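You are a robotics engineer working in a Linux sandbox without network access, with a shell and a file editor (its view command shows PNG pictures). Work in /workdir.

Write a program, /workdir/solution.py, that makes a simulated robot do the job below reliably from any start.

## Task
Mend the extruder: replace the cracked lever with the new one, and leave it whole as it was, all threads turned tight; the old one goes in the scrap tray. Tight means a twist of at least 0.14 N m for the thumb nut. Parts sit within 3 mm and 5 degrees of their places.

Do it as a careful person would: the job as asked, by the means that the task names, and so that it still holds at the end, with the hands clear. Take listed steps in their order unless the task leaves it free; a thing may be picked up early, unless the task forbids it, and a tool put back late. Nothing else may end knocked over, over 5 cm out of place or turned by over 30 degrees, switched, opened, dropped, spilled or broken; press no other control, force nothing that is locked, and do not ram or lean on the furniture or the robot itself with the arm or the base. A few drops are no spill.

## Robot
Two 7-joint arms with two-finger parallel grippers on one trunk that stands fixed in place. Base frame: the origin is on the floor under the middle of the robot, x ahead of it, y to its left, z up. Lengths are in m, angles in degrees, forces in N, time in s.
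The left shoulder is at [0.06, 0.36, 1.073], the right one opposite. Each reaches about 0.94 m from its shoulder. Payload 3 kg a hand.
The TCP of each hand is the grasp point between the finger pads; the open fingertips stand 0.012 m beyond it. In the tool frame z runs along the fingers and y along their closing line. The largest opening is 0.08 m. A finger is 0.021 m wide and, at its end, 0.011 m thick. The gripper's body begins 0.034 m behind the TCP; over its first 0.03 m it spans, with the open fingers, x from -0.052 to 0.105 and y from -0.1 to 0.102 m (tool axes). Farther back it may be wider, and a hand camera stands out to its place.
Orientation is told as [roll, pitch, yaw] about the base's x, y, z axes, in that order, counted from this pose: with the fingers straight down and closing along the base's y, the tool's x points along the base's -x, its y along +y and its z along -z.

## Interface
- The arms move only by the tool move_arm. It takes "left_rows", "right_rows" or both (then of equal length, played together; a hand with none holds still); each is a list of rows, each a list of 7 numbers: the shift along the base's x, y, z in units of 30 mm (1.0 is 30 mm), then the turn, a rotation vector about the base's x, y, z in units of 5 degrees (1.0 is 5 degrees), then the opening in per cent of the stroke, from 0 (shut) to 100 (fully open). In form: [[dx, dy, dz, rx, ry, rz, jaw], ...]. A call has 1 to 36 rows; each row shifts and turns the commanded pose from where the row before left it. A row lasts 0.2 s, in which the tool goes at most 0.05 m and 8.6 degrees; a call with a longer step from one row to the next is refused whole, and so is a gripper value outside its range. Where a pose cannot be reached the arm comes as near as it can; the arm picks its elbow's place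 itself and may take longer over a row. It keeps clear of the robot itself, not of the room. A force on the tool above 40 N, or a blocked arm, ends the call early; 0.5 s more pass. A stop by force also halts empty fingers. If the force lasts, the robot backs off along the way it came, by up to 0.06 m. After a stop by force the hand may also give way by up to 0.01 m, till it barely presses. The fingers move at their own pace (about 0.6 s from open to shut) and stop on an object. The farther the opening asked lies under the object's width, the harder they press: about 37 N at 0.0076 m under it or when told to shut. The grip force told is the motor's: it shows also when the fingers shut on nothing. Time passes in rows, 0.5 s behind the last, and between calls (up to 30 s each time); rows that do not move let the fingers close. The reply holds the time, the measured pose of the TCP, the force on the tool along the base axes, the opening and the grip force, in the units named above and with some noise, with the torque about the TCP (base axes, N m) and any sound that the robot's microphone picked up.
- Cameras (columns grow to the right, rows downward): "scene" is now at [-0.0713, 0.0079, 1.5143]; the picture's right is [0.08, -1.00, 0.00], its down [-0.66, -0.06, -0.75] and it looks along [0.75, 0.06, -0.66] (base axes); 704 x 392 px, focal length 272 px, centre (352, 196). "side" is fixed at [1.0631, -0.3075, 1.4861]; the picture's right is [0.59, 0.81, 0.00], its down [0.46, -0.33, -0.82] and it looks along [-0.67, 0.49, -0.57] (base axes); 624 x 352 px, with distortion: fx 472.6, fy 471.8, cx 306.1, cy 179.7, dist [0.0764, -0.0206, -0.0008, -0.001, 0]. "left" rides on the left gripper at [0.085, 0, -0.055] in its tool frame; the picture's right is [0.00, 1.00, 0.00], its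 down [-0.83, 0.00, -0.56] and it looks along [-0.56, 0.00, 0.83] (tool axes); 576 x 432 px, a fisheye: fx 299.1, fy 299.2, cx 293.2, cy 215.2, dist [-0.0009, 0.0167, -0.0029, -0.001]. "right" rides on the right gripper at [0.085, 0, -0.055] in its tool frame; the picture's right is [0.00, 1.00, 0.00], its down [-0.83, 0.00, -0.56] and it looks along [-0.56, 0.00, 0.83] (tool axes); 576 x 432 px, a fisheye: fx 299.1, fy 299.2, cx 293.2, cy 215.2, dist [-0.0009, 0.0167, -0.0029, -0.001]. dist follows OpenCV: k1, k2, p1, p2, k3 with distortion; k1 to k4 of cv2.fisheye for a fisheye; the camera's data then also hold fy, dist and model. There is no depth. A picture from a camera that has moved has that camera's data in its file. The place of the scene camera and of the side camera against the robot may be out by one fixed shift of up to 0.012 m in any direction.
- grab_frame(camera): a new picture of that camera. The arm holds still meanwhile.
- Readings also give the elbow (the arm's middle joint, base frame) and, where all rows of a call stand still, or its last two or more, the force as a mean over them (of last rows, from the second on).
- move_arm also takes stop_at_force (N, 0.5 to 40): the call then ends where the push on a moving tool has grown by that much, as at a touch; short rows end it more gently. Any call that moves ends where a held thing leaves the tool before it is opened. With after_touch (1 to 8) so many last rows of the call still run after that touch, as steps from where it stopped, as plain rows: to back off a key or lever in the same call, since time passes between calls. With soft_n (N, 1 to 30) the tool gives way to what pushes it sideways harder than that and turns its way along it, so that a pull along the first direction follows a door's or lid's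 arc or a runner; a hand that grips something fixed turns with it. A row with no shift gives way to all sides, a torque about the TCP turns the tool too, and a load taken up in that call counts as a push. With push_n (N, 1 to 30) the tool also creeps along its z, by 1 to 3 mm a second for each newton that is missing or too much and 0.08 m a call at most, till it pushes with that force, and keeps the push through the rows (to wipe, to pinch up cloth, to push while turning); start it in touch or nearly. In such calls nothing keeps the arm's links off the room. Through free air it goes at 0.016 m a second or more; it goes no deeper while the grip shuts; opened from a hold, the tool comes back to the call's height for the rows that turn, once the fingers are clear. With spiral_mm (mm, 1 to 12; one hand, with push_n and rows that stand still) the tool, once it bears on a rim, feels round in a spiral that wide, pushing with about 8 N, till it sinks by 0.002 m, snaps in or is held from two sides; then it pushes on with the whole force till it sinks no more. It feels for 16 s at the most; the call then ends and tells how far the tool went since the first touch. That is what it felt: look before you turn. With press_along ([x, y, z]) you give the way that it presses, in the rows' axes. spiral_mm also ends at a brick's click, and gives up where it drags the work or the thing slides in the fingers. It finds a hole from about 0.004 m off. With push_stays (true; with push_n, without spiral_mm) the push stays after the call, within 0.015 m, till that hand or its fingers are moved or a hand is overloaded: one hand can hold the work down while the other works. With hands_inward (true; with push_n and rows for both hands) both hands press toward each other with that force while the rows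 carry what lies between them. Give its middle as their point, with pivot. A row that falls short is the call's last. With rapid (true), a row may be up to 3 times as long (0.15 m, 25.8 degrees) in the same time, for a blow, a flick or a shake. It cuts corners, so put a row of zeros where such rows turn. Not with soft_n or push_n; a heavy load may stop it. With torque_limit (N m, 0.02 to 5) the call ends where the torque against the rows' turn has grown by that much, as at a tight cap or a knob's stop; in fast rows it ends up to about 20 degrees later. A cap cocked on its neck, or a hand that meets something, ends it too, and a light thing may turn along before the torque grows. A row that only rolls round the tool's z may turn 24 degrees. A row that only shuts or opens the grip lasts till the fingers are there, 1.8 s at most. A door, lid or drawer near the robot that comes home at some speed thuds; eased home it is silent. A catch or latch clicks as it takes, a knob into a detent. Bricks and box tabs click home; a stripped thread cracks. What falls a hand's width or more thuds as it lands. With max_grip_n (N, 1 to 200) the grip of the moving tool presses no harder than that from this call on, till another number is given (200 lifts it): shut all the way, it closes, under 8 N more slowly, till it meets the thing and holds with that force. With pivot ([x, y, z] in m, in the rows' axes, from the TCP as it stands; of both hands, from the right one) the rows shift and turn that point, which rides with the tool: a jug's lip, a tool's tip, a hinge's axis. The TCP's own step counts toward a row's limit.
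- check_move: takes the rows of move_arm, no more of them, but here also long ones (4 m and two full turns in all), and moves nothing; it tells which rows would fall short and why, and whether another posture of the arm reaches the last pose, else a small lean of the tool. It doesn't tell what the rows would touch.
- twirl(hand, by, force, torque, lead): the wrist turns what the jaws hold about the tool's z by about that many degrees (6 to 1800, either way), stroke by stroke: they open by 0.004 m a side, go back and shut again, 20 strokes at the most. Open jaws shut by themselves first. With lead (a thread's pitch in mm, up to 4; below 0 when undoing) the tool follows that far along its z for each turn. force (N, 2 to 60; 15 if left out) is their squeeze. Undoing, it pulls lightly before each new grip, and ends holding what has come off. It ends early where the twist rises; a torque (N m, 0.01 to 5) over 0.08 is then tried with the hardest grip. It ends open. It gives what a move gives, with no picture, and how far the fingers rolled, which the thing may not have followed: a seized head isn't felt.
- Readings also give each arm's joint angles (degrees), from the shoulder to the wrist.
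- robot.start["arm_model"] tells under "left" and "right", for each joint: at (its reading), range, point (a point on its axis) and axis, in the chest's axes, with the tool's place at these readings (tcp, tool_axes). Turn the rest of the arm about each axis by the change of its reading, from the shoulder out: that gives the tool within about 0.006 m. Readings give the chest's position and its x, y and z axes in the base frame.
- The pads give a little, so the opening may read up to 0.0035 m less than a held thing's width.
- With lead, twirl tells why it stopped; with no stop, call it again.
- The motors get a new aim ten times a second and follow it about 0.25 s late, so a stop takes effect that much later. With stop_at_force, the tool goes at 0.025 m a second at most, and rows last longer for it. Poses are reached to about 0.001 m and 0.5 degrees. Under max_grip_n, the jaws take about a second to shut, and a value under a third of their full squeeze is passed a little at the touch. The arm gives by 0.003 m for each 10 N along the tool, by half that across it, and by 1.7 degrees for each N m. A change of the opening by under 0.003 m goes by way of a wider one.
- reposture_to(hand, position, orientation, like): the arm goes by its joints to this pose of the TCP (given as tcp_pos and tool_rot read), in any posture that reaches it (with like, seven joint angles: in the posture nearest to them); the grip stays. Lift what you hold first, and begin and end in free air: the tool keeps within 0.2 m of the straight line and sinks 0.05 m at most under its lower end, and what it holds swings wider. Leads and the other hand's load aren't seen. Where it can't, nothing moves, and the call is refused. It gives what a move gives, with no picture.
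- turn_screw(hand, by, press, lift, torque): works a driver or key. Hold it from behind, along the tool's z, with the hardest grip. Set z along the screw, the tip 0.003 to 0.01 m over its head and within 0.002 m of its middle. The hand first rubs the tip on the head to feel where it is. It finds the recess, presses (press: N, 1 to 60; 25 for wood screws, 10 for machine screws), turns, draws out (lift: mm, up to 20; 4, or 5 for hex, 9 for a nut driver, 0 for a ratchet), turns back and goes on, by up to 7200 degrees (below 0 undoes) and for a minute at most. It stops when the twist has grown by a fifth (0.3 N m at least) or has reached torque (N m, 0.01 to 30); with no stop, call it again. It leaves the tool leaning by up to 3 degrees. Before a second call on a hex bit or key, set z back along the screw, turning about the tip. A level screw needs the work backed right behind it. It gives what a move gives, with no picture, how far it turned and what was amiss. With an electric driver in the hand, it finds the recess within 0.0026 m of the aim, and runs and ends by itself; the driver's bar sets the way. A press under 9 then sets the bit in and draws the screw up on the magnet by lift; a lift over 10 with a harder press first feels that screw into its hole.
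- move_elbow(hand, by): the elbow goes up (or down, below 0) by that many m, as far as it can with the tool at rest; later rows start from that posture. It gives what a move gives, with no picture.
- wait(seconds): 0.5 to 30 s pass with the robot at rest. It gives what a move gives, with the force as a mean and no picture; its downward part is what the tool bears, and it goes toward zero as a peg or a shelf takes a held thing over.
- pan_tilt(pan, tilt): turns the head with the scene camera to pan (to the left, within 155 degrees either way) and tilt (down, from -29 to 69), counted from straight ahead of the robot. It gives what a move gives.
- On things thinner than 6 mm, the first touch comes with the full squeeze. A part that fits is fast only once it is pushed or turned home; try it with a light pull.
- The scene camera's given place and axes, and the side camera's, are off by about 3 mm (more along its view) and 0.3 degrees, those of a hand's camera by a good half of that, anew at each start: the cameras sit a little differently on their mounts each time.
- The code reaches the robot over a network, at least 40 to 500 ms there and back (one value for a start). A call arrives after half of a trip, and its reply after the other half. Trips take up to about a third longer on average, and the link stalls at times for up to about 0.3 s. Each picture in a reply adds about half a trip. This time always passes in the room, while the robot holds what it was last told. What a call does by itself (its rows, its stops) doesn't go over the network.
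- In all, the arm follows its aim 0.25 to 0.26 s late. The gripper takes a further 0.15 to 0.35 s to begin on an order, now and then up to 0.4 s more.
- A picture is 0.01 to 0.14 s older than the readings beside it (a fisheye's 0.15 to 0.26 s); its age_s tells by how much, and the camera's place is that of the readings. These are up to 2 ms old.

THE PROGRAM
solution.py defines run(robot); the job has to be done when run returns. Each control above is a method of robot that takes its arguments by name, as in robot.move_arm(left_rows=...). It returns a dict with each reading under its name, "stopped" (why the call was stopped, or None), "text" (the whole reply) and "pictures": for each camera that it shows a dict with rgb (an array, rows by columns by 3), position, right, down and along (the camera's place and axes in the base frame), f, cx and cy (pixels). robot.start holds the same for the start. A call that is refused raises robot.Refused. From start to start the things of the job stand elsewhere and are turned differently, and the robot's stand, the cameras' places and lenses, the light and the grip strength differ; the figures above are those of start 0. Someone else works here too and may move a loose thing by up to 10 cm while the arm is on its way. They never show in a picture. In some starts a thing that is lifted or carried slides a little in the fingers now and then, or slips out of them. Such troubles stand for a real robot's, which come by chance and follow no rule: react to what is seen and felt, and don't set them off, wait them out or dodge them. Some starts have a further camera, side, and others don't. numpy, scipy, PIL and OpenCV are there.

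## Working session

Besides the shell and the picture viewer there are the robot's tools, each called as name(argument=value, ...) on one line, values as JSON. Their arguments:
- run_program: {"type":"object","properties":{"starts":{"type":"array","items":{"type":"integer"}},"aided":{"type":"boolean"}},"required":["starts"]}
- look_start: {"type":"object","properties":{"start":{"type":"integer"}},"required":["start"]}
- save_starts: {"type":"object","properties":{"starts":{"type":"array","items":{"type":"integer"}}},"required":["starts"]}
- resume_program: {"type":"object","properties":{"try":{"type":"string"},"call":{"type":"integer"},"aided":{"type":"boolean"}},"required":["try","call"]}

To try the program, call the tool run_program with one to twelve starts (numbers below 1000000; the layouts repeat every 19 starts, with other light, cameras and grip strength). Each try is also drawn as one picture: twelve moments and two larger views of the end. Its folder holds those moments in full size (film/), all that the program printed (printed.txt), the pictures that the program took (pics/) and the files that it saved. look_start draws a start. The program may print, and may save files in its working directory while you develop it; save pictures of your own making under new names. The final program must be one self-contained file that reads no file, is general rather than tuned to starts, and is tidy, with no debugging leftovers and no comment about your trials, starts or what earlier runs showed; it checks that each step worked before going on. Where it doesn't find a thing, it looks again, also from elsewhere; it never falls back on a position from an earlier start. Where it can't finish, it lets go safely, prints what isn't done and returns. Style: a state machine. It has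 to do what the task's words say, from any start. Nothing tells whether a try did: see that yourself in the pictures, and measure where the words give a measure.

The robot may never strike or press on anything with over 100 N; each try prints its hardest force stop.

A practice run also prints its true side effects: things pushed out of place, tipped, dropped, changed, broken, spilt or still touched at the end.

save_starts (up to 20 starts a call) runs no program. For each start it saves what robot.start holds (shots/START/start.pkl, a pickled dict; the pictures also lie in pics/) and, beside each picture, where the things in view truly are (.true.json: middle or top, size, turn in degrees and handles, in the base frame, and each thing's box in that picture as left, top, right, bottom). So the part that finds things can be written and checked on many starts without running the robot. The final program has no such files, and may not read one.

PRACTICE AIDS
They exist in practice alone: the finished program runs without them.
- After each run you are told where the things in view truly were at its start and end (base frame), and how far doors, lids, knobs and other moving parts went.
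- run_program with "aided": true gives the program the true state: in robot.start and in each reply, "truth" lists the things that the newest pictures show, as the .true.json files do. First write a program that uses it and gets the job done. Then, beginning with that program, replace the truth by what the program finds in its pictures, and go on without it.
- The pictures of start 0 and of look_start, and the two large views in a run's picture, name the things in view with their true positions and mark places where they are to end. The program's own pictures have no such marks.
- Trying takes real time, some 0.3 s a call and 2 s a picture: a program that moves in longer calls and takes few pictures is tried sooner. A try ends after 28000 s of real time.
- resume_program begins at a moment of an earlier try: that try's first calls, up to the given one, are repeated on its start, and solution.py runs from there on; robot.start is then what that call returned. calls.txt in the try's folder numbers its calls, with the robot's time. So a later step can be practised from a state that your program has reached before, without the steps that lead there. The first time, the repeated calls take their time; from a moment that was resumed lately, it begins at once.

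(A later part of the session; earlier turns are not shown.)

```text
   fit confirm_seated<inspect<run grey q 0.79 at [668.87  38.7  978.95] yaw -141.6 lean 0.1 moved [ 0.11  0.18 -0.18  0.02 -0.11  0.11]
Withdraw
#398 623.4 L go<park<withdraw n14 d[-330.87  358.81  225.4 ] r20 | [ 388.9  397.7 1253.5] [-0.2, -0.3, 0.2] F[0.0, 0.4, -0.3] T0.01 g79.5/0 j3 -6 j7 -2
Done
The extruder is mended.
.

start 37: the program ran to its end; ended at 703 s after 481 calls; force stops 0; side effects: none; picture: runs/015_start37/film.png
truly, at the start (base frame, m): new lever middle [0.446, 0.005, 0.906], turned -18.0 degrees; extruder cover middle [0.56, 0.048, 0.975], turned -135.0 degrees; thumb nut middle [0.57, 0.081, 0.979], turned -135.0 degrees; thumb nut middle [0.527, 0.038, 0.979], turned -135.0 degrees; cracked lever middle [0.557, 0.026, 0.96], turned -135.0 degrees; scrap tray top [0.575, -0.087, 0.904], turned -131.0 degrees; glass cleaner bottle trigger middle [0.772, -0.417, 1.08], turned to -0.0 degrees (shut 0.0, open 20.0); scrap tray middle [0.575, -0.087, 0.911], turned -131.0 degrees; cleaning cloth middle [0.69, -0.226, 0.901]; glass cleaner bottle middle [0.785, -0.389, 1.012], turned 65.0 degrees; printed cube middle [0.725, -0.067, 0.91], turned 13.0 degrees; printed cube middle [0.767, -0.109, 0.91], turned 50.0 degrees; printed knob middle [0.831, -0.159, 0.913], turned 87.0 degrees; printed block middle [0.849, -0.283, 0.917], turned -135.0 degrees
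truly, at the end (base frame, m): new lever middle [0.557, 0.026, 0.96], turned -135.0 degrees; extruder cover middle [0.56, 0.048, 0.975], turned -135.0 degrees; drive gear middle [0.557, 0.051, 0.96], turned -135.0 degrees; thumb nut middle [0.57, 0.081, 0.979], turned -62.0 degrees; thumb nut middle [0.527, 0.038, 0.979], turned 75.0 degrees; cracked lever middle [0.574, -0.087, 0.91], turned -131.0 degrees; scrap tray top [0.575, -0.087, 0.904], turned -131.0 degrees; glass cleaner bottle trigger middle [0.772, -0.417, 1.08], turned to -0.0 degrees (shut 0.0, open 20.0); measuring jug middle [0.566, -0.721, 1.032], turned 15.0 degrees
truly, parts that move: glass cleaner bottle trigger turns from 0 (shut) to 20 (open) degrees: -0 at the start, -0 to -0 on the way, -0 at the end
L roll<twist_home<tighten n1 d[0. 0. 0.] r-7 | [527.8  38.4 987.9] [0.0, -0.1, 6.9] F[2.0, 0.6, 2.1] T0.31 g19.0/39 j3 14 j7 43
#464 679.1 L roll<twist_home<tighten n1 d[0. 0. 0.] r-7 | [527.7  38.4 987.9] [0.1, -0.1, 0.1] F[-1.2, 3.2, 2.6] T0.35 g19.0/39 j3 15 j7 37
#465 680.3 L shift<set_fingers<tighten n1 d[0. 0. 0.] r0 | [527.5  37.4 986.7] [0.1, -0.1, -0.5] F[-0.16, 1.01, 1.11] T0.01 g25.1/0 j3 15 j7 36
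#466 681.7 L shift<tighten<fit_nuts n4 d[ 0.  0. 28.] r0 | [ 527.4   38.1 1016.2] [0.1, -0.1, -0.4] F[0.2, -0.4, -0.3] T-0.01 g25.1/0 j3 15 j7 36
Inspect the work
#467 683.0 L go<rise<travel n1 d[0.   0.   9.14] r0 | [ 527.    36.9 1025.3] [-0.2, -0.2, -0.5] F[0.1, -0.3, -0.2] T0.0 g79.8/0 j3 15 j7 35
#468 684.4 L go<travel<view n4 d[  78.7  -123.9    15.46] r1 | [ 609.5  -86.1 1039.9] [0.2, 0.3, -0.3] F[-0.2, -0.2, 0.5] T-0.02 g79.8/0 j3 15 j7 43
#470  L look<view<view_by_any_arm
      TRUE thumb nut ((0.527, 0.038, 0.979), 75.0, 0)
   fit recognise<sight<inspect red q 0.94 at [574.76 -87.19 910.81] yaw 48.9 lean 0.3 moved [-0.95 -0.19  0.05  0.03  0.02 -0.02]
#471 686.7 L go<travel<view n1 d[-4.94 -1.19  1.41] r0 | [ 603.5  -87.9 1040.6] [0.1, 0.1, 0.2] F[0.6, -0.1, 0.8] T0.02 g79.8/0 j3 15 j7 44
#473  L look<view<view_by_any_arm
   fit recognise<sight<inspect yellow q 0.80 at [573.44 -86.51 910.5 ] yaw -130.9 lean 0.3 moved [-0.46  0.09 -0.01 -0.01 -0.01  0.22]
#474 692.6 L go<travel<view n19 d[-60.85 126.19 -10.26] r-150 | [ 541.1   37.7 1032.7] [0.1, -0.2, -150.2] F[0.1, -0.3, 0.3] T0.01 g79.8/0 j3 34 j7 -113
#476  L look<view<view_by_any_arm
#477 697.7 L go<travel<view n16 d[37.87  3.75 -2.26] r130 | [ 577.7   41.3 1030.2] [-0.3, 0.0, -20.1] F[-0.9, -0.9, -0.2] T-0.01 g79.8/0 j3 21 j7 15
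#479  L look<view<view_by_any_arm
   fit confirm_seated<inspect<run green q 0.94 at [559.73  47.39 975.55] yaw -134.6 lean 0.3 moved [-0.34 -0.81 -0.18 -0.09  0.24  0.27]
   fit confirm_seated<inspect<run grey q 0.78 at [569.71  80.75 979.47] yaw -63.9 lean 0.9 moved [-0.19  0.01  0.13 -0.35  0.79  0.28]
   fit confirm_seated<inspect<run grey q 0.75 at [527.46  38.14 979.33] yaw 0.2 lean 0.4 moved [-0.11 -0.08 -0.01 -0.44  0.08  0.13]
Withdraw
#480 702.5 L go<park<withdraw n12 d[-187.57  358.51  223.1 ] r20 | [ 394.3  398.6 1250.5] [-0.1, -0.1, 0.1] F[0.0, 0.5, 0.0] T0.0 g79.8/0 j3 -1 j7 -6
#481 703.4 L go<park<withdraw n1 d[-4.27  1.31  2.7 ] r-0 | [ 388.7  400.9 1255.1] [0.1, -0.1, 0.1] F[0.3, -0.1, -0.3] T0.0 g79.8/0 j3 -1 j7 -6
Done
The extruder is mended.
.

start 23: the program ran to its end; ended at 885 s after 533 calls; force stops 0; side effects: none; picture: runs/015_start23/film.png
truly, at the start (base frame, m): new lever middle [0.536, -0.065, 0.906], turned 109.0 degrees; extruder cover middle [0.631, -0.023, 0.975], turned -135.0 degrees; thumb nut middle [0.641, 0.01, 0.979], turned -135.0 degrees; thumb nut middle [0.598, -0.033, 0.979], turned -135.0 degrees; cracked lever middle [0.627, -0.045, 0.96], turned -135.0 degrees; scrap tray top [0.66, -0.169, 0.904], turned -136.0 degrees; glass cleaner bottle trigger middle [0.843, -0.487, 1.08], turned to -0.0 degrees (shut 0.0, open 20.0); cleaning cloth middle [0.76, -0.297, 0.901]; glass cleaner bottle middle [0.856, -0.46, 1.012], turned 65.0 degrees; scrap tray middle [0.66, -0.169, 0.911], turned -136.0 degrees; printed cube middle [0.795, -0.138, 0.91], turned 13.0 degrees; printed cube middle [0.838, -0.18, 0.91], turned 50.0 degrees; wing nut middle [0.979, -0.542, 1.117], turned -128.0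 degrees; printed block middle [0.919, -0.354, 0.917], turned -135.0 degrees
truly, at the end (base frame, m): new lever middle [0.536, -0.065, 0.906], turned 109.0 degrees; extruder cover middle [0.765, -0.053, 0.908], turned -120.0 degrees; drive gear middle [0.628, -0.02, 0.96], turned -135.0 degrees; thumb nut middle [0.525, -0.165, 0.906], turned -162.0 degrees; thumb nut middle [0.477, -0.117, 0.906], turned -164.0 degrees; cracked lever middle [0.627, -0.045, 0.96], turned -135.0 degrees; scrap tray top [0.66, -0.169, 0.904], turned -136.0 degrees
truly, parts that move: glass cleaner bottle trigger turns from 0 (shut) to 20 (open) degrees: -0 at the start, -0 to -0 on the way, -0 at the end
 the arm can: row 1
#504 835.4 R go<travel<view n12 d[ 365.83  237.85 -155.24] r0 | [ 756.  -164.5 1101. ] [0.0, 0.0, -0.1] F[-0.1, -0.7, -0.2] T0.02 g79.6/0 j3 -1 j7 16
#506  R look<view<view_by_any_arm
#507 839.4 R go<travel<view n5 d[ 14.27 -35.92  -0.74] r40 | [ 770.5 -199.3 1099.7] [0.0, 0.0, 40.4] F[-0.8, -0.2, -0.1] T-0.02 g79.6/0 j3 5 j7 -26
#509  R look<view<view_by_any_arm
#510 843.1 R go<travel<view n3 d[-27.58 102.16   0.26] r-10 | [ 742.2  -96.9 1100.1] [-0.2, 0.0, 29.8] F[0.6, -0.7, 0.1] T-0.02 g79.6/0 j3 5 j7 -7
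#512  R look<view<view_by_any_arm
#513 847.5 R go<travel<view n3 d[-67.89 -90.58  -0.14] r-10 | [ 675.8 -185.6 1099.2] [-0.2, -0.1, 20.1] F[-0.4, -0.4, 0.6] T-0.03 g79.6/0 j3 3 j7 -4
#515  R look<view<view_by_any_arm
#516 853.2 R go<park<use n10 d[-285.9 -214.7  153.9] r-20 | [ 389.4 -401.4 1252.7] [0.2, -0.1, 0.1] F[-0.2, -0.6, 0.4] T-0.03 g79.6/0 j3 -6 j7 -3
#517 856.4 L go<travel<view n13 d[ 362.39 -301.09 -152.44] r-20 | [ 753.1   96.8 1101.7] [0.0, 0.3, -20.1] F[-1.0, 0.3, 0.7] T0.02 g80.0/0 j3 8 j7 3
#519  L look<view<view_by_any_arm
#520 861.3 L go<travel<view n9 d[-243.05 -238.88   -0.94] r-30 | [ 508.9 -142.5 1100.9] [0.3, -0.2, -50.2] F[-0.1, -1.4, -0.7] T0.0 g80.0/0 j3 20 j7 3
#522  L look<view<view_by_any_arm
#523 867.5 L go<park<use n15 d[-119.3  541.9  151.9] r50 | [ 390.   399.  1251.3] [-0.4, -0.2, -0.2] F[0.6, -0.4, 0.1] T0.04 g80.0/0 j3 -7 j7 -2
#524 871.0 R go<travel<view n15 d[ 384.36  266.67 -221.44] r120 | [ 773.  -135.1 1032.6] [0.4, 0.2, 120.2] F[-0.2, -0.2, 1.1] T0.01 g79.6/0 j3 1 j7 -102
#526  R look<view<view_by_any_arm
   fit recognise<sight<hunt yellow q 0.08 at [ 792.   -170.79  906.26] yaw -119.1 lean 180.0 moved [-1.76 -1.42 -0.   -0.   -0.    0.73]
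#527 875.6 R go<travel<view n9 d[-184.87  276.81   68.06] r30 | [ 589.1  141.8 1100.4] [-0.2, -0.1, 149.7] F[-0.6, 0.6, -0.3] T0.02 g79.6/0 j3 10 j7 -104
#529  R look<view<view_by_any_arm
#530 879.3 R go<travel<view n5 d[-122.04 -119.43   -0.04] r0 | [ 467.4   23.3 1100. ] [-0.2, 0.0, 150.2] F[-0.3, 0.4, 0.3] T-0.01 g79.6/0 j3 12 j7 -107
#532  R look<view<view_by_any_arm
Setback (put the cracked lever in the scrap tray): the cracked lever is nowhere to be seen
Recover
Withdraw
#533 885.0 R go<park<withdraw n19 d[ -77.4 -423.3  152.9] r-150 | [ 388.1 -401.3 1251.7] [0.3, -0.2, -0.1] F[0.2, 0.0, 0.5] T0.02 g79.6/0 j3 -1 j7 -6
Done
Not done: put the cracked lever in the scrap tray; fit the new lever; refit the cover; tighten the thumb nuts; inspect the work
.

start 28: the program ran to its end; ended at 603 s after 378 calls; force stops 0; side effects: none; picture: runs/015_start28/film.png
truly, at the start (base frame, m): new lever middle [0.58, 0.118, 0.906], turned -108.0 degrees; extruder cover middle [0.631, 0.048, 0.975], turned -135.0 degrees; drive gear middle [0.628, 0.051, 0.96], turned -135.0 degrees; thumb nut middle [0.641, 0.081, 0.979], turned -135.0 degrees; thumb nut middle [0.598, 0.038, 0.979], turned -135.0 degrees; cracked lever middle [0.627, 0.026, 0.96], turned -135.0 degrees; scrap tray top [0.639, -0.075, 0.904], turned -143.0 degrees; scrap tray middle [0.639, -0.075, 0.911], turned -143.0 degrees; glass cleaner bottle trigger middle [0.843, -0.417, 1.08], turned to -0.0 degrees (shut 0.0, open 20.0); cleaning cloth middle [0.76, -0.226, 0.901]; printed cube middle [0.795, -0.067, 0.91], turned 13.0 degrees; glass cleaner bottle middle [0.856, -0.389, 1.012], turned 65.0 degrees; printed cube middle [0.838, -0.11, 0.91], turned 50.0 degrees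; printed knob middle [0.902, -0.159, 0.913], turned 87.0 degrees; sanding block middle [0.863, -0.042, 0.915], turned -55.0 degrees; printed block middle [0.919, -0.283, 0.917], turned -135.0 degrees
truly, at the end (base frame, m): new lever middle [0.627, 0.026, 0.96], turned -135.0 degrees; extruder cover middle [0.631, 0.048, 0.975], turned -135.0 degrees; drive gear middle [0.628, 0.051, 0.96], turned -135.0 degrees; thumb nut middle [0.641, 0.081, 0.979], turned -71.0 degrees; thumb nut middle [0.598, 0.038, 0.979], turned -71.0 degrees; cracked lever middle [0.641, -0.071, 0.91], turned -144.0 degrees; scrap tray top [0.639, -0.075, 0.904], turned -143.0 degrees
truly, parts that move: glass cleaner bottle trigger turns from 0 (shut) to 20 (open) degrees: -0 at the start, -0 to -0 on the way, -0 at the end
 d[0. 0. 0.] r-7 | [598.4  38.2 987.7] [0.0, 0.0, -130.5] F[-0.7, -0.1, 0.8] T0.05 g18.9/43 j3 37 j7 -89
#361 581.3 L roll<twist_home<tighten n1 d[0. 0. 0.] r-7 | [598.3  38.1 987.7] [0.0, 0.0, -137.3] F[0.1, 0.2, -0.7] T0.27 g18.9/43 j3 38 j7 -96
#362 582.2 L roll<twist_home<tighten n1 d[0. 0. 0.] r-7 | [598.4  38.2 987.7] [-0.1, 0.1, -144.0] F[-0.7, 0.1, 1.4] T0.25 g18.9/43 j3 39 j7 -102
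#363 583.4 L shift<set_fingers<tighten n1 d[0. 0. 0.] r0 | [598.4  38.2 987.7] [-0.1, 0.1, -144.7] F[-0.06, -0.1, 0.15] T0.02 g26.0/0 j3 39 j7 -103
#364 584.8 L shift<tighten<fit_nuts n4 d[ 0.  0. 28.] r0 | [ 598.6   38.4 1016. ] [-0.1, 0.1, -144.6] F[0.1, 0.1, -0.4] T-0.03 g26.0/0 j3 40 j7 -104
Inspect the work
#365 586.2 L go<rise<travel n1 d[0.   0.   9.54] r0 | [ 598.6   38.5 1025.3] [0.0, 0.1, -144.6] F[0.2, 0.8, -0.4] T0.0 g80.1/0 j3 40 j7 -104
#366 587.6 L go<travel<view n4 d[  18.06 -132.03   15.76] r5 | [ 615.1  -93.5 1039.2] [-0.3, -0.1, -140.0] F[0.2, -0.6, 0.3] T0.01 g80.1/0 j3 37 j7 -90
#368  L look<view<view_by_any_arm
      TRUE thumb nut ((0.598, 0.038, 0.979), -71.0, 0)
   fit recognise<sight<inspect red q 0.91 at [639.57 -73.94 911.15] yaw 36.3 lean 0.1 moved [-0.08  0.3   0.09 -0.12  0.17  0.02]
#369 590.1 L go<travel<view n2 d[ 5.28 -3.53  1.75] r10 | [ 620.5  -96.7 1042.4] [0.1, 0.1, -129.9] F[0.4, -1.5, -0.5] T0.04 g80.1/0 j3 35 j7 -80
#371  L look<view<view_by_any_arm
   fit recognise<sight<inspect yellow q 0.86 at [641.44 -70.43 910.79] yaw -143.8 lean 0.2 moved [ 0.31  0.15 -0.03 -0.02 -0.02 -0.05]
#372 593.1 L go<travel<view n4 d[ -7.15 135.1  -11.86] r-20 | [ 614.3   37.3 1031.1] [0.4, -0.3, -150.3] F[0.5, 0.0, 0.2] T-0.01 g80.1/0 j3 40 j7 -110
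#374  L look<view<view_by_any_arm
#375 598.3 L go<travel<view n16 d[35.06  3.96 -0.26] r130 | [ 650.2   41.4 1030.4] [-0.3, 0.2, -19.8] F[0.8, -0.4, 0.3] T-0.02 g80.1/0 j3 19 j7 13
#377  L look<view<view_by_any_arm
   fit confirm_seated<inspect<run green q 0.97 at [631.14  48.49 975.85] yaw -135.1 lean 0.2 moved [ 0.27  0.19 -0.09  0.11  0.15  0.11]
   fit confirm_seated<inspect<run grey q 0.85 at [640.66  80.85 979.64] yaw -145.0 lean 0.3 moved [-0.21  0.06  0.11 -0.2   0.28  0.71]
   fit confirm_seated<inspect<run grey q 0.80 at [598.14  38.58 979.57] yaw -143.9 lean 0.6 moved [-0.16  0.07  0.04  0.18 -0.53  0.11]
Withdraw
#378 603.3 L go<park<withdraw n13 d[-260.2  358.5  222.7] r20 | [ 388.9  399.6 1253. ] [-0.2, -0.3, 0.2] F[0.6, -0.7, -0.6] T-0.01 g80.1/0 j3 -0 j7 -7
Done
The extruder is mended.
.

start 30: the program ran to its end; ended at 573 s after 353 calls; force stops 0; side effects: none; picture: runs/015_start30/film.png
truly, at the start (base frame, m): new lever middle [0.651, 0.08, 0.906], turned -44.0 degrees; extruder cover middle [0.595, 0.013, 0.975], turned -135.0 degrees; thumb nut middle [0.605, 0.045, 0.979], turned -135.0 degrees; thumb nut middle [0.563, 0.003, 0.979], turned -135.0 degrees; cracked lever middle [0.592, -0.009, 0.96], turned -135.0 degrees; scrap tray top [0.518, -0.084, 0.904], turned 83.0 degrees; scrap tray middle [0.518, -0.084, 0.911], turned 83.0 degrees; printed cube middle [0.76, -0.102, 0.91], turned 13.0 degrees; cleaning cloth middle [0.725, -0.261, 0.901]
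truly, at the end (base frame, m): new lever middle [0.592, -0.009, 0.96], turned -135.0 degrees; extruder cover middle [0.595, 0.013, 0.975], turned -135.0 degrees; drive gear middle [0.593, 0.016, 0.96], turned -135.0 degrees; thumb nut middle [0.605, 0.045, 0.979], turned -88.0 degrees; thumb nut middle [0.563, 0.003, 0.979], turned -67.0 degrees; cracked lever middle [0.517, -0.081, 0.91], turned -96.0 degrees; scrap tray top [0.518, -0.084, 0.904], turned 83.0 degrees
d[ 0. -0.  0.] r-7 | [562.8   2.3 987.8] [0.1, 0.4, -89.7] F[0.8, -0.4, -0.4] T0.12 g18.9/47 j3 27 j7 -47
#336 549.7 L roll<twist_home<tighten n1 d[ 0. -0.  0.] r-7 | [562.8   2.3 987.8] [0.1, 0.4, -96.6] F[0.2, -2.3, 0.9] T0.17 g19.1/47 j3 28 j7 -54
#337 550.5 L roll<twist_home<tighten n1 d[ 0. -0.  0.] r-7 | [562.7   2.3 987.8] [0.1, 0.4, -103.5] F[0.0, 0.2, -0.7] T0.31 g19.1/47 j3 28 j7 -60
#338 551.8 L shift<set_fingers<tighten n1 d[0. 0. 0.] r0 | [562.7   2.2 987.8] [0.1, 0.4, -103.6] F[0.18, 0.14, -0.05] T0.03 g25.9/0 j3 28 j7 -61
#339 553.2 L shift<tighten<fit_nuts n4 d[ 0.  0. 28.] r0 | [ 563.7    2.5 1015.6] [0.0, 0.4, -103.6] F[0.0, 0.3, 0.4] T0.03 g25.9/0 j3 29 j7 -62
Inspect the work
#340 554.6 L go<rise<travel n1 d[0.   0.   9.51] r0 | [ 563.3    2.4 1024.6] [0.1, 0.4, -103.6] F[-0.9, -0.7, 0.0] T0.0 g79.8/0 j3 29 j7 -62
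#341 556.2 L go<travel<view n4 d[ -55.15 -114.44   16.18] r-6 | [ 507.4 -111.6 1040.2] [0.1, 0.1, -110.1] F[0.6, 0.7, -0.4] T-0.02 g79.8/0 j3 33 j7 -55
#343  L look<view<view_by_any_arm
      TRUE thumb nut ((0.563, 0.003, 0.979), -67.0, 0)
   fit recognise<sight<inspect red q 0.95 at [518.5  -83.72 910.98] yaw 83.3 lean 0.2 moved [ 0.09  0.13  0.19 -0.15  0.03  0.04]
#344 558.7 L go<travel<view n2 d[ 5.9  -1.87  0.78] r10 | [ 513.4 -113.7 1042. ] [0.1, 0.1, -100.2] F[-0.2, 0.2, 1.4] T-0.01 g79.8/0 j3 31 j7 -46
#346  L look<view<view_by_any_arm
   fit recognise<sight<inspect yellow q 0.86 at [516.82 -80.97 910.57] yaw -96.2 lean 0.3 moved [ 0.12  0.46  0.    0.    0.   -0.02]
#347 562.2 L go<travel<view n7 d[ 64.45 116.17 -11.49] r-50 | [ 577.5    2.3 1030.5] [0.1, -0.1, -150.1] F[0.1, -0.1, -0.2] T-0.01 g79.8/0 j3 35 j7 -108
#349  L look<view<view_by_any_arm
#350 567.5 L go<travel<view n16 d[36.77  3.13 -0.49] r130 | [ 614.6    5.3 1030.8] [-0.3, 0.0, -19.9] F[-0.5, 0.6, 0.3] T0.01 g79.8/0 j3 16 j7 17
#352  L look<view<view_by_any_arm
   fit confirm_seated<inspect<run green q 0.98 at [594.89  12.43 975.45] yaw -134.8 lean 0.3 moved [-0.58 -0.24 -0.06 -0.18 -0.25  0.1 ]
   fit confirm_seated<inspect<run grey q 0.85 at [605.33  45.44 979.25] yaw -163.4 lean 0.4 moved [-0.01  0.23  0.14 -0.2   0.37  0.36]
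   fit confirm_seated<inspect<run grey q 0.76 at [562.96   2.62 979.01] yaw -103.3 lean 0.6 moved [ 0.01 -0.11 -0.09  0.09 -0.64  0.2 ]
Withdraw
#353 572.9 L go<park<withdraw n13 d[-224.77  394.51  222.5 ] r20 | [ 389.5  400.1 1253.9] [-0.2, -0.4, 0.2] F[0.6, -0.3, -0.7] T0.03 g79.8/0 j3 -5 j7 -3
Done
The extruder is mended.
.

start 36: the program ran to its end; ended at 951 s after 527 calls; force stops 0; side effects: sf arm on the floor; picture: runs/015_start36/film.png
truly, at the start (base frame, m): new lever middle [0.529, -0.021, 0.906], turned 89.0 degrees; extruder cover middle [0.631, -0.023, 0.975], turned -135.0 degrees; thumb nut middle [0.641, 0.01, 0.979], turned -135.0 degrees; thumb nut middle [0.598, -0.033, 0.979], turned -135.0 degrees; cracked lever middle [0.627, -0.045, 0.96], turned -135.0 degrees; scrap tray top [0.599, -0.166, 0.904], turned -124.0 degrees; scrap tray middle [0.599, -0.166, 0.911], turned -124.0 degrees; glass cleaner bottle trigger middle [0.843, -0.487, 1.08], turned to -0.0 degrees (shut 0.0, open 20.0); cleaning cloth middle [0.76, -0.297, 0.901]; glass cleaner bottle middle [0.856, -0.46, 1.012], turned 65.0 degrees; printed cube middle [0.795, -0.138, 0.91], turned 13.0 degrees; printed cube middle [0.838, -0.18, 0.91], turned 50.0 degrees; printed knob middle [0.902, -0.23, 0.913], turned 87.0 degrees; sanding block middle [0.863, -0.113, 0.915], turned -55.0 degrees; printed block middle [0.919, -0.354, 0.917], turned -135.0 degrees
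truly, at the end (base frame, m): new lever middle [0.41, 0.173, 0.006], turned 118.0 degrees; extruder cover middle [0.793, -0.036, 0.908], turned -180.0 degrees; drive gear middle [0.628, -0.02, 0.96], turned -135.0 degrees; thumb nut middle [0.711, -0.1, 0.906], turned -132.0 degrees; thumb nut middle [0.488, -0.115, 0.906], turned -132.0 degrees; cracked lever middle [0.598, -0.165, 0.91], turned -124.0 degrees; scrap tray top [0.599, -0.166, 0.904], turned -124.0 degrees
truly, parts that move: glass cleaner bottle trigger turns from 0 (shut) to 20 (open) degrees: -0 at the start, -0 to -0 on the way, -0 at the end
 | [ 742.   -98.3 1100.1] [0.1, 0.2, 29.8] F[-0.5, 0.3, 0.6] T0.0 g80.1/0 j3 34 j7 0
#499  R look<view<view_by_any_arm
Setback (fit the new lever): the new lever is nowhere to be seen
Recover
Fit the new lever
#500 898.6 R go<travel<view n6 d[-199.25   78.17   -0.4 ] r10 | [ 543.3  -19.3 1098.7] [-0.1, 0.0, 39.9] F[-0.5, 0.9, 0.6] T0.0 g80.1/0 j3 47 j7 0
#502  R look<view<view_by_any_arm
#503 905.0 R go<travel<view n19 d[-0.65 -0.93  1.2 ] r150 | [ 542.2  -19.6 1101.2] [0.3, -0.4, -169.7] F[-0.7, 0.4, -1.0] T-0.01 g80.1/0 j3 64 j7 -146
#505  R look<view<view_by_any_arm
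#506 908.3 R go<travel<view n3 d[-76.05  41.44  -1.1 ] r-0 | [ 467.3   21.8 1099. ] [-0.1, 0.1, -170.1] F[-0.1, 0.3, 0.7] T0.0 g80.1/0 j3 69 j7 -146
#508  R look<view<view_by_any_arm
#509 912.2 R go<travel<view n5 d[  42.63 -164.6     0.8 ] r-20 | [ 510.3 -143.  1100.4] [-0.1, 0.1, 170.2] F[1.0, 0.4, -0.1] T-0.01 g80.1/0 j3 54 j7 -156
#511  R look<view<view_by_any_arm
#512 917.2 R go<travel<view n8 d[ 76.63 284.57  -0.1 ] r30 | [ 586.1  140.2 1100.3] [0.2, 0.0, -160.0] F[0.7, -1.3, -0.3] T-0.03 g80.1/0 j3 53 j7 -142
#514  R look<view<view_by_any_arm
#515 922.4 R go<travel<view n9 d[  87.9  -327.32   -0.4 ] r-40 | [ 673.6 -185.4 1099.9] [0.0, -0.1, 159.9] F[1.0, -1.0, -0.1] T-0.01 g80.1/0 j3 52 j7 -132
#517  R look<view<view_by_any_arm
#518 929.8 R go<park<use n20 d[-283.8 -214.6  153.1] r-160 | [ 390.3 -399.8 1254.5] [0.0, 0.0, 0.5] F[0.0, -0.2, -0.3] T-0.01 g80.1/0 j3 30 j7 -34
#519 933.3 L go<travel<view n13 d[ 361.4  -302.95 -152.9 ] r-30 | [ 750.9   97.1 1098.8] [0.0, -0.1, -30.1] F[-0.9, -0.3, -1.2] T-0.01 g80.0/0 j3 19 j7 -4
#521  L look<view<view_by_any_arm
#522 939.3 L go<park<use n13 d[-360.8  302.9  153.8] r30 | [ 391.2  397.  1252.3] [0.2, 0.1, 0.1] F[0.5, -0.2, 0.1] T-0.02 g80.0/0 j3 4 j7 -9
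#523 941.2 R raise_elbow<travel<view | [ 390.5 -400.3 1254.3] [-0.1, 0.1, 0.3] F[-0.6, 0.3, 0.1] T-0.01 g80.1/0 j3 10 j7 -14 !right hand out of reach, approached as far as the arm can: row 1
#524 944.6 R go<travel<view n13 d[ 352.12  302.91 -154.4 ] r30 | [ 742.2  -96.9 1100.9] [0.0, 0.2, 29.6] F[0.8, 0.1, 0.7] T-0.03 g80.1/0 j3 29 j7 -1
#526  R look<view<view_by_any_arm
Setback (fit the new lever): the new lever is nowhere to be seen
Recover
Withdraw
#527 951.0 R go<park<withdraw n13 d[-352.4 -302.6  152.7] r-29 | [ 391.1 -398.7 1251.5] [0.0, -0.4, 0.4] F[0.0, -0.3, 0.3] T-0.01 g80.1/0 j3 10 j7 -15
Done
Not done: fit the new lever; refit the cover; tighten the thumb nuts; inspect the work
.

start 27: the program ran to its end; ended at 670 s after 431 calls; force stops 2, the hardest at 52 N; side effects: none; picture: runs/015_start27/film.png
truly, at the start (base frame, m): new lever middle [0.552, -0.028, 0.906], turned -2.0 degrees; extruder cover middle [0.666, 0.084, 0.975], turned -135.0 degrees; thumb nut middle [0.676, 0.116, 0.979], turned -135.0 degrees; thumb nut middle [0.634, 0.074, 0.979], turned -135.0 degrees; cracked lever middle [0.663, 0.062, 0.96], turned -135.0 degrees; scrap tray top [0.72, -0.03, 0.904], turned -135.0 degrees; glass cleaner bottle trigger middle [0.878, -0.381, 1.08], turned to -0.0 degrees (shut 0.0, open 20.0); cleaning cloth middle [0.796, -0.191, 0.901]; scrap tray middle [0.72, -0.03, 0.911], turned -135.0 degrees; glass cleaner bottle middle [0.891, -0.353, 1.012], turned 65.0 degrees; printed cube middle [0.831, -0.032, 0.91], turned 13.0 degrees; printed cube middle [0.873, -0.074, 0.91], turned 50.0 degrees
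truly, at the end (base frame, m): new lever middle [0.552, -0.028, 0.906], turned -2.0 degrees; extruder cover middle [0.667, 0.084, 0.975], turned -135.0 degrees; thumb nut middle [0.542, 0.04, 0.906], turned -138.0 degrees; thumb nut middle [0.634, 0.074, 0.981], turned -76.0 degrees; cracked lever middle [0.663, 0.062, 0.96], turned -135.0 degrees; scrap tray top [0.72, -0.03, 0.904], turned -135.0 degrees
truly, parts that move: glass cleaner bottle trigger turns from 0 (shut) to 20 (open) degrees: -0 at the start, -0 to -0 on the way, -0 at the end
2.66  0.6  -2.31] r-0 | [ 736.    91.3 1100.8] [0.0, 0.0, -40.0] F[-0.6, -0.9, -0.1] T-0.01 g80.0/0 j3 -12 j7 -22
#405  L look<view<view_by_any_arm
#406 630.1 L go<travel<view n1 d[ 2.14 24.84 -0.51] r-0 | [ 738.1  117.1 1100.1] [0.3, -0.3, -40.1] F[0.3, 1.0, 0.1] T0.01 g80.0/0 j3 -13 j7 -24
#408  L look<view<view_by_any_arm
#409 633.1 L go<travel<view n3 d[48.12 86.58 -0.01] r0 | [ 784.7  203.7 1100.1] [0.1, 0.1, -39.6] F[0.1, 0.6, -0.6] T-0.04 g80.0/0 j3 -16 j7 -31
#411  L look<view<view_by_any_arm
#412 637.8 L go<park<use n12 d[-394.77  196.71  152.1 ] r40 | [ 393.7  398.  1249. ] [-0.3, -0.2, -0.1] F[-0.2, 0.0, -1.3] T0.02 g80.0/0 j3 -16 j7 6
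#413 638.7 L go<park<use n1 d[-3.87  1.91  3.9 ] r0 | [ 389.1  401.4 1254.3] [0.3, 0.0, -0.2] F[0.1, 0.1, -1.2] T-0.01 g80.0/0 j3 -16 j7 5
#414 641.7 R go<travel<view n12 d[ 321.07  318.88 -153.11] r40 | [ 706.4  -82.9 1099.8] [-0.2, 0.3, 39.8] F[-0.4, -0.4, -0.2] T0.0 g79.8/0 j3 30 j7 -8
#416  R look<view<view_by_any_arm
#417 647.5 R go<park<use n12 d[-316.43 -316.59  153.  ] r-40 | [ 396.1 -397.5 1252.8] [0.0, 0.0, 0.1] F[-0.9, -0.3, 0.6] T0.01 g79.8/0 j3 11 j7 -14
#418 648.3 R go<park<use n1 d[-6.13 -2.59  0.1 ] r-0 | [ 389.9 -400.1 1253.2] [0.0, 0.0, 0.2] F[-0.3, 0.0, 0.3] T0.0 g79.8/0 j3 11 j7 -15
#419 650.6 L go<travel<view n8 d[ 232.98 -153.87 -154.21] r-10 | [ 621.1  247.  1102. ] [0.1, 0.5, -9.8] F[0.4, 0.1, 0.0] T0.02 g80.0/0 j3 -16 j7 1
#421  L look<view<view_by_any_arm
#422 654.4 L go<travel<view n8 d[ -75.77 -284.27   -2.31] r-30 | [ 545.3  -35.9 1098.3] [-0.2, 0.1, -39.8] F[0.6, -0.7, 0.1] T0.01 g80.0/0 j3 -0 j7 -1
#424  L look<view<view_by_any_arm
#425 657.5 L go<travel<view n5 d[-43.61 163.21   1.69] r10 | [ 501.2  125.3 1098.7] [-0.1, 0.0, -30.0] F[0.2, 0.0, -0.2] T0.04 g80.0/0 j3 -5 j7 -1
#427  L look<view<view_by_any_arm
#428 663.4 L go<travel<view n16 d[233.29 -84.71 -65.72] r-130 | [ 735.    44.2 1033.6] [0.2, -0.3, -160.0] F[0.0, 0.4, -0.6] T-0.03 g80.0/0 j3 0 j7 -135
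#430  L look<view<view_by_any_arm
   fit recognise<sight<hunt green q 0.08 at [773.43  54.28 908.48] yaw -127.9 lean 0.0 moved [ 1.15  0.11 -0.    0.   -0.    4.98]
Setback (lift off the cover): the cover is nowhere to be seen
Recover
Withdraw
#431 669.6 L go<park<withdraw n20 d[-344.97  355.91  219.  ] r160 | [ 391.4  398.8 1254.7] [-0.2, 0.0, -0.1] F[-0.5, 0.1, -0.4] T-0.02 g80.0/0 j3 -8 j7 -1
Done
Not done: put the cracked lever in the scrap tray; fit the new lever; refit the cover; tighten the thumb nuts; inspect the work
.

start 29: the program ran to its end; ended at 892 s after 575 calls; force stops 0; side effects: none; picture: runs/015_start29/film.png
truly, at the start (base frame, m): new lever middle [0.79, 0.159, 0.906], turned 0.0 degrees; extruder cover middle [0.701, 0.048, 0.975], turned -135.0 degrees; thumb nut middle [0.711, 0.081, 0.979], turned -135.0 degrees; thumb nut middle [0.669, 0.038, 0.979], turned -135.0 degrees; cracked lever middle [0.698, 0.026, 0.96], turned -135.0 degrees; scrap tray top [0.739, -0.062, 0.904], turned 52.0 degrees; scrap tray middle [0.739, -0.062, 0.911], turned 52.0 degrees
truly, at the end (base frame, m): new lever middle [0.698, 0.026, 0.96], turned -135.0 degrees; extruder cover middle [0.701, 0.048, 0.975], turned -135.0 degrees; drive gear middle [0.699, 0.051, 0.96], turned -135.0 degrees; thumb nut middle [0.711, 0.081, 0.979], turned -59.0 degrees; thumb nut middle [0.669, 0.038, 0.979], turned -90.0 degrees; cracked lever middle [0.741, -0.061, 0.91], turned -128.0 degrees; scrap tray top [0.74, -0.063, 0.904], turned 52.0 degrees
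truly, parts that move: glass cleaner bottle trigger turns from 0 (shut) to 20 (open) degrees: -0 at the start, -0 to -0 on the way, -0 at the end
 | [ 761.4  177.6 1101.4] [0.1, 0.0, -9.9] F[0.5, -0.1, 0.8] T0.0 g80.0/0 j3 10 j7 7
#556  L look<view<view_by_any_arm
#557 864.2 L go<travel<view n6 d[-224.17  -85.6    -1.06] r-10 | [ 537.4   92.5 1099.1] [0.2, -0.2, -19.9] F[0.2, -0.8, 0.9] T0.01 g80.0/0 j3 16 j7 9
#559  L look<view<view_by_any_arm
#560 872.7 L go<travel<view n21 d[ 174.38 -129.17  -60.51] r-170 | [ 712.1  -36.7 1039.1] [-0.4, -0.1, 169.6] F[0.2, -0.7, 0.3] T-0.02 g80.0/0 j3 30 j7 -151
#562  L look<view<view_by_any_arm
   fit recognise<sight<hunt yellow q 0.24 at [752.7  -45.29 913.69] yaw -127.9 lean 90.0 moved [ 1.43 -1.67 -0.    0.    0.01 -1.06]
   fit recognise<sight<hunt yellow q 0.70 at [740.96 -60.11 910.19] yaw -127.9 lean 0.0 moved [ 0.   -0.02 -0.02  0.01 -0.    0.02]
   fit recognise<sight<hunt yellow q 0.61 at [744.34 -62.76 910.2 ] yaw -127.9 lean 180.0 moved [ 0.01 -0.02 -0.02  0.01 -0.    0.  ]
Inspect the work
#563 876.4 L go<travel<view n1 d[ -1.46 -20.84   1.12] r0 | [ 711.5  -57.3 1040.2] [0.1, 0.3, 169.8] F[0.0, 0.5, -0.1] T0.02 g80.0/0 j3 30 j7 -150
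#565  L look<view<view_by_any_arm
   fit recognise<sight<inspect red q 0.85 at [740.35 -62.33 910.81] yaw 52.2 lean 0.1 moved [ 0.07  0.62  0.2  -0.05  0.06  0.17]
#566 879.2 L go<travel<view n1 d[-0.69 -0.02  0.31] r0 | [ 710.7  -57.9 1040.7] [0.1, -0.2, 170.3] F[0.6, 0.1, 0.5] T-0.03 g80.0/0 j3 30 j7 -150
#568  L look<view<view_by_any_arm
   fit recognise<sight<inspect yellow q 0.69 at [740.88 -59.97 910.18] yaw -128.0 lean 0.0 moved [-0.07  0.14 -0.01  0.01  0.   -0.08]
#569 882.2 L go<travel<view n5 d[-26.59  95.7  -10.36] r40 | [ 683.2   37.7 1029.6] [0.1, 0.0, -149.8] F[-0.8, 0.5, -0.4] T-0.04 g80.0/0 j3 26 j7 -114
#571  L look<view<view_by_any_arm
#572 887.3 L go<travel<view n16 d[36.73  3.16  0.84] r130 | [ 719.9   40.4 1031.1] [0.1, 0.1, -19.8] F[-0.9, -0.1, -0.1] T-0.04 g80.0/0 j3 6 j7 8
#574  L look<view<view_by_any_arm
   fit confirm_seated<inspect<run green q 0.96 at [701.16  47.83 975.42] yaw -134.8 lean 0.4 moved [-0.27  0.03 -0.22 -0.12  0.33  0.24]
   fit confirm_seated<inspect<run grey q 0.86 at [710.92  81.09 979.14] yaw -131.7 lean 0.5 moved [-0.41  0.76 -0.09 -0.41  0.33  0.58]
   fit confirm_seated<inspect<run grey q 0.78 at [668.71  38.82 979.36] yaw 17.2 lean 0.3 moved [-0.19  0.92  0.12 -0.08 -0.3   0.03]
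Withdraw
#575 892.4 L go<park<withdraw n14 d[-330.07  359.41  222.1 ] r20 | [ 389.9  400.5 1254.1] [-0.4, -0.2, -0.1] F[-0.6, -0.1, 0.2] T0.0 g80.0/0 j3 -8 j7 -1
Done
The extruder is mended.
.

start 32: the program ran to its end; ended at 1298 s after 731 calls; force stops 1, the hardest at 40 N; side effects: none; picture: runs/015_start32/film.png
truly, at the start (base frame, m): new lever middle [0.686, 0.146, 0.906], turned 34.0 degrees; extruder cover middle [0.701, 0.048, 0.975], turned -135.0 degrees; thumb nut middle [0.711, 0.081, 0.979], turned -135.0 degrees; thumb nut middle [0.669, 0.038, 0.979], turned -135.0 degrees; cracked lever middle [0.698, 0.026, 0.96], turned -135.0 degrees; scrap tray top [0.698, -0.108, 0.904], turned 107.0 degrees; scrap tray middle [0.698, -0.108, 0.911], turned 107.0 degrees
truly, at the end (base frame, m): new lever middle [0.698, 0.026, 0.96], turned -135.0 degrees; extruder cover middle [0.702, 0.048, 0.975], turned -135.0 degrees; thumb nut middle [0.711, 0.081, 0.979], turned 168.0 degrees; thumb nut middle [0.669, 0.038, 0.982], turned -47.0 degrees; cracked lever middle [0.696, -0.107, 0.91], turned -73.0 degrees; scrap tray top [0.698, -0.108, 0.904], turned 107.0 degrees
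79.9/0 j3 39 j7 10
#703  L look<view<view_by_any_arm
#704 1248.7 L go<travel<view n3 d[106.31 -34.63   1.09] r0 | [ 763.8  179.1 1101. ] [-0.4, 0.2, -10.0] F[0.4, 0.0, -0.6] T0.0 g79.9/0 j3 36 j7 14
#706  L look<view<view_by_any_arm
Setback (tighten the thumb nuts): the thumb nut is nowhere to be seen
Recover
Tighten the thumb nuts
#707 1252.1 L go<travel<view n4 d[ -11.11 -134.     -1.41] r-10 | [ 751.6   45.8 1098. ] [0.2, 0.0, -20.0] F[-0.4, -0.4, -0.9] T-0.02 g79.9/0 j3 35 j7 12
#709  L look<view<view_by_any_arm
#710 1257.7 L go<park<use n14 d[-361.8  354.3  154.1] r20 | [ 390.8  398.5 1252.8] [-0.1, -0.3, -0.2] F[0.5, -0.6, -0.4] T-0.02 g79.9/0 j3 15 j7 -18
#711 1261.0 R go<travel<view n12 d[ 353.69  283.9  -153.51] r20 | [ 746.1 -114.3 1099.1] [-0.2, 0.3, 20.1] F[0.3, 0.7, 0.0] T0.0 g80.0/0 j3 2 j7 0
#713  R look<view<view_by_any_arm
#714 1266.4 R go<park<use n13 d[-355.6 -285.1  154. ] r-20 | [ 389.4 -400.6 1254. ] [0.3, -0.1, 0.1] F[-0.6, 0.7, 0.2] T-0.01 g80.0/0 j3 -10 j7 -0
#715 1269.5 L go<travel<view n12 d[ 378.93 -200.14 -153.11] r-30 | [ 769.8  198.5 1100.4] [0.2, 0.2, -29.9] F[-0.9, -0.2, 0.9] T0.01 g79.9/0 j3 32 j7 -8
#717  L look<view<view_by_any_arm
#718 1273.9 L go<travel<view n9 d[-189.32 -269.76   -0.71] r-20 | [ 581.3  -72.1 1099.5] [-0.1, 0.2, -50.1] F[-0.3, 0.0, 0.8] T0.0 g79.9/0 j3 46 j7 1
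#720  L look<view<view_by_any_arm
#721 1277.9 L go<travel<view n8 d[ 76.08 284.6    0.09] r40 | [ 656.6  213.7 1098.9] [0.0, 0.0, -10.1] F[0.1, -0.7, -0.3] T-0.02 g79.9/0 j3 34 j7 8
#723  L look<view<view_by_any_arm
#724 1282.3 L go<park<use n10 d[-267.   186.4  154.9] r10 | [ 390.7  398.4 1253.7] [-0.2, -0.3, 0.2] F[1.2, 0.2, -0.4] T0.02 g79.9/0 j3 12 j7 -16
#725 1286.9 R go<travel<view n19 d[ 365.71  313.28 -223.34] r150 | [ 754.4  -86.3 1028.2] [-0.3, -0.1, 150.1] F[-0.8, 0.9, 0.4] T0.01 g80.0/0 j3 -3 j7 -130
#727  R look<view<view_by_any_arm
   fit recognise<sight<hunt grey q 0.32 at [ 791.55 -110.32  905.65] yaw 27.2 lean 0.0 moved [ 1.79 -3.   -0.    0.    0.    0.  ]
#728 1291.5 R go<travel<view n8 d[-217.48  179.04   70.69] r20 | [ 536.1   91.5 1098.8] [0.2, 0.1, 169.9] F[-0.8, 0.0, 0.3] T0.0 g80.0/0 j3 5 j7 -125
#730  R look<view<view_by_any_arm
Setback (tighten the thumb nuts): the thumb nut is nowhere to be seen
Recover
Withdraw
#731 1297.9 R go<park<withdraw n21 d[-146.1 -491.4  154.3] r-170 | [ 387.9 -399.6 1252.6] [0.2, -0.2, 0.0] F[-0.5, 0.7, -0.1] T0.02 g80.0/0 j3 -7 j7 -2
Done
Not done: tighten the thumb nuts; inspect the work
.

start 21: the program ran to its end; ended at 920 s after 511 calls; force stops 0; side effects: none; picture: runs/015_start21/film.png
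truly, at the start (base frame, m): new lever middle [0.719, 0.044, 0.906], turned -66.0 degrees; extruder cover middle [0.631, -0.093, 0.975], turned -135.0 degrees; thumb nut middle [0.641, -0.061, 0.979], turned -135.0 degrees; thumb nut middle [0.598, -0.103, 0.979], turned -135.0 degrees; cracked lever middle [0.627, -0.115, 0.96], turned -135.0 degrees; scrap tray top [0.623, -0.218, 0.904], turned -169.0 degrees; scrap tray middle [0.623, -0.218, 0.911], turned -169.0 degrees; cleaning cloth middle [0.76, -0.367, 0.901]; glass cleaner bottle trigger middle [0.843, -0.558, 1.08], turned to -0.0 degrees (shut 0.0, open 20.0); printed cube middle [0.795, -0.209, 0.91], turned 13.0 degrees; glass cleaner bottle middle [0.856, -0.53, 1.012], turned 65.0 degrees; printed cube middle [0.838, -0.251, 0.91], turned 50.0 degrees
truly, at the end (base frame, m): new lever middle [0.627, -0.115, 0.96], turned -135.0 degrees; extruder cover middle [0.631, -0.094, 0.975], turned -135.0 degrees; thumb nut middle [0.641, -0.061, 0.979], turned -50.0 degrees; thumb nut middle [0.598, -0.103, 0.979], turned -68.0 degrees; cracked lever middle [0.623, -0.205, 0.91], turned -157.0 degrees; scrap tray top [0.622, -0.214, 0.904], turned -171.0 degrees
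truly, parts that move: glass cleaner bottle trigger turns from 0 (shut) to 20 (open) degrees: -0 at the start, -0 to -0 on the way, -0 at the end
me<tighten n1 d[0. 0. 0.] r-7 | [ 598.5 -103.1  987.2] [0.2, -0.2, 15.3] F[0.1, -0.5, -0.4] T0.15 g19.0/44 j3 11 j7 12
#494 888.1 R roll<twist_home<tighten n1 d[0. 0. 0.] r-7 | [ 598.5 -103.1  987.2] [0.1, -0.2, 8.4] F[-0.1, 0.4, 0.1] T0.24 g19.0/44 j3 10 j7 19
#495 889.3 R roll<twist_home<tighten n1 d[0. 0. 0.] r-7 | [ 598.5 -103.1  987.2] [0.1, -0.3, 1.3] F[0.5, -0.6, -0.4] T0.43 g19.3/44 j3 9 j7 26
#496 890.8 R shift<set_fingers<tighten n1 d[0. 0. 0.] r0 | [ 598.6 -103.1  987.2] [0.1, -0.3, 0.6] F[0.13, -0.19, 0.03] T0.01 g25.0/0 j3 9 j7 27
#497 892.6 R shift<tighten<fit_nuts n4 d[ 0.  0. 28.] r0 | [ 598.4 -103.4 1014.9] [0.1, -0.3, 0.7] F[0.3, -0.3, -0.4] T0.04 g25.0/0 j3 9 j7 26
Inspect the work
#498 894.3 R go<rise<travel n1 d[ 0.    0.   10.11] r0 | [ 598.3 -103.3 1025.9] [0.1, -0.4, 0.7] F[0.5, -0.6, 0.1] T0.0 g79.9/0 j3 9 j7 26
#499 896.1 R go<travel<view n4 d[  54.45 -119.26   14.52] r-11 | [ 652.5 -221.7 1040.1] [0.1, 0.2, -10.0] F[-0.6, 0.2, -0.1] T0.02 g79.9/0 j3 4 j7 24
#501  R look<view<view_by_any_arm
      TRUE thumb nut ((0.598, -0.103, 0.979), -68.0, 0)
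   fit recognise<sight<inspect red q 0.93 at [ 621.67 -212.91  910.51] yaw 9.2 lean 0.3 moved [-1.53  4.44  0.1   0.06 -0.18 -1.58]
#502 899.6 R go<travel<view n1 d[-1.58  4.08  0.51] r-0 | [ 650.6 -217.8 1040.8] [-0.2, 0.1, -10.0] F[-0.2, -0.1, -0.8] T0.01 g79.9/0 j3 4 j7 24
#504  R look<view<view_by_any_arm
   fit recognise<sight<inspect yellow q 0.80 at [ 622.98 -204.27  910.02] yaw -156.4 lean 0.1 moved [-0.41 -0.15 -0.04 -0.03 -0.01  0.24]
#505 906.9 R go<travel<view n20 d[-36.9  135.25 -10.39] r160 | [ 616.   -82.6 1030.4] [0.4, -0.2, 150.1] F[-0.1, -0.4, 0.2] T0.02 g79.9/0 j3 23 j7 -119
#507  R look<view<view_by_any_arm
#508 913.3 R go<travel<view n16 d[34.01 -3.5  -0.29] r-130 | [ 648.6  -85.5 1030.5] [-0.1, 0.1, 19.7] F[-0.3, -0.5, 0.5] T0.03 g79.9/0 j3 8 j7 7
#510  R look<view<view_by_any_arm
   fit confirm_seated<inspect<run green q 0.94 at [631.65 -93.06 975.07] yaw -135.0 lean 0.3 moved [ 0.63 -0.31 -0.34 -0.26  0.04  0.02]
   fit confirm_seated<inspect<run grey q 0.93 at [640.9  -60.19 978.6 ] yaw 21.7 lean 0.9 moved [-0.03  0.04 -0.41 -0.85  0.31 -0.13]
   fit confirm_seated<inspect<run grey q 0.89 at [ 598.59 -102.68  978.78] yaw 2.1 lean 0.7 moved [ 0.1  -0.05 -0.23 -0.19 -0.66  0.8 ]
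Withdraw
#511 919.4 R go<park<withdraw n12 d[-259.  -314.7  222.6] r-20 | [ 389.  -400.  1252.6] [0.1, -0.1, 0.0] F[0.6, 1.2, -0.1] T-0.02 g79.9/0 j3 -7 j7 -2
Done
The extruder is mended.
.
```

```bash
cd /workdir && for d in runs/015*; do echo "== $d"; grep -n Setback $d/printed.txt | cut -c1-170 | head -6; done
```

```text
== runs/015_start21
384:Setback (fit the new lever): the new lever does not go onto its pins
== runs/015_start23
236:Setback (put the cracked lever in the scrap tray): the cracked lever is nowhere to be seen
267:Setback (put the cracked lever in the scrap tray): the cracked lever is nowhere to be seen
292:Setback (put the cracked lever in the scrap tray): the cracked lever is nowhere to be seen
313:Setback (put the cracked lever in the scrap tray): the cracked lever is nowhere to be seen
338:Setback (put the cracked lever in the scrap tray): the cracked lever is nowhere to be seen
358:Setback (put the cracked lever in the scrap tray): the cracked lever is nowhere to be seen
== runs/015_start24
== runs/015_start27
142:Setback (undo the thumb nuts): stopped in row 1 (left hand): the force on the tool passed its limit at 52 N (the readings are from after the stop); the commanded pose
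145:Setback (recover): stopped in row 1 (left hand): the force on the tool passed its limit at 44 N (the readings are from after the stop); the commanded pose is now the 
147:Setback (recover): stopped in row 1 (left hand): the held thing left the tool; the commanded pose is now the measured one
186:Setback (recover): the thumb nut is nowhere to be seen
202:Setback (lift off the cover): the cover did not come up
218:Setback (lift off the cover): the cover did not come up
== runs/015_start28
== runs/015_start29
183:Setback (lift off the cover): the cover does not come to rest there
437:Setback (tighten the thumb nuts): the thumb nut is nowhere to be seen
== runs/015_start30
== runs/015_start32
170:Setback (lift off the cover): stopped in row 16 (left hand): the held thing left the tool; the commanded pose is now the measured one
429:Setback (tighten the thumb nuts): stopped in row 2 (left hand): the force on the tool changed by as much as was asked; the commanded pose now lies on the row's line, 
432:Setback (recover): stopped in row 1 (left hand): the force on the tool passed its limit at 40 N (the readings are from after the stop); the commanded pose is now the 
434:Setback (recover): stopped in row 1 (left hand): the held thing left the tool; the commanded pose is now the measured one
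468:Setback (recover): the thumb nut is nowhere to be seen
493:Setback (tighten the thumb nuts): the thumb nut is nowhere to be seen
== runs/015_start33
341:Setback (fit the new lever): the new lever does not go onto its pins
== runs/015_start35
== runs/015_start36
91:Setback (undo the thumb nuts): stopped in row 6 (right hand): the held thing left the tool; the commanded pose is now the measured one
230:Setback (fit the new lever): stopped in row 2 (right hand): the held thing left the tool; the commanded pose is now the measured one
265:Setback (recover): the new lever is nowhere to be seen
286:Setback (fit the new lever): the new lever is nowhere to be seen
308:Setback (fit the new lever): the new lever is nowhere to be seen
330:Setback (fit the new lever): the new lever is nowhere to be seen
== runs/015_start37
349:Setback (fit the new lever): the new lever does not go onto its pins
```

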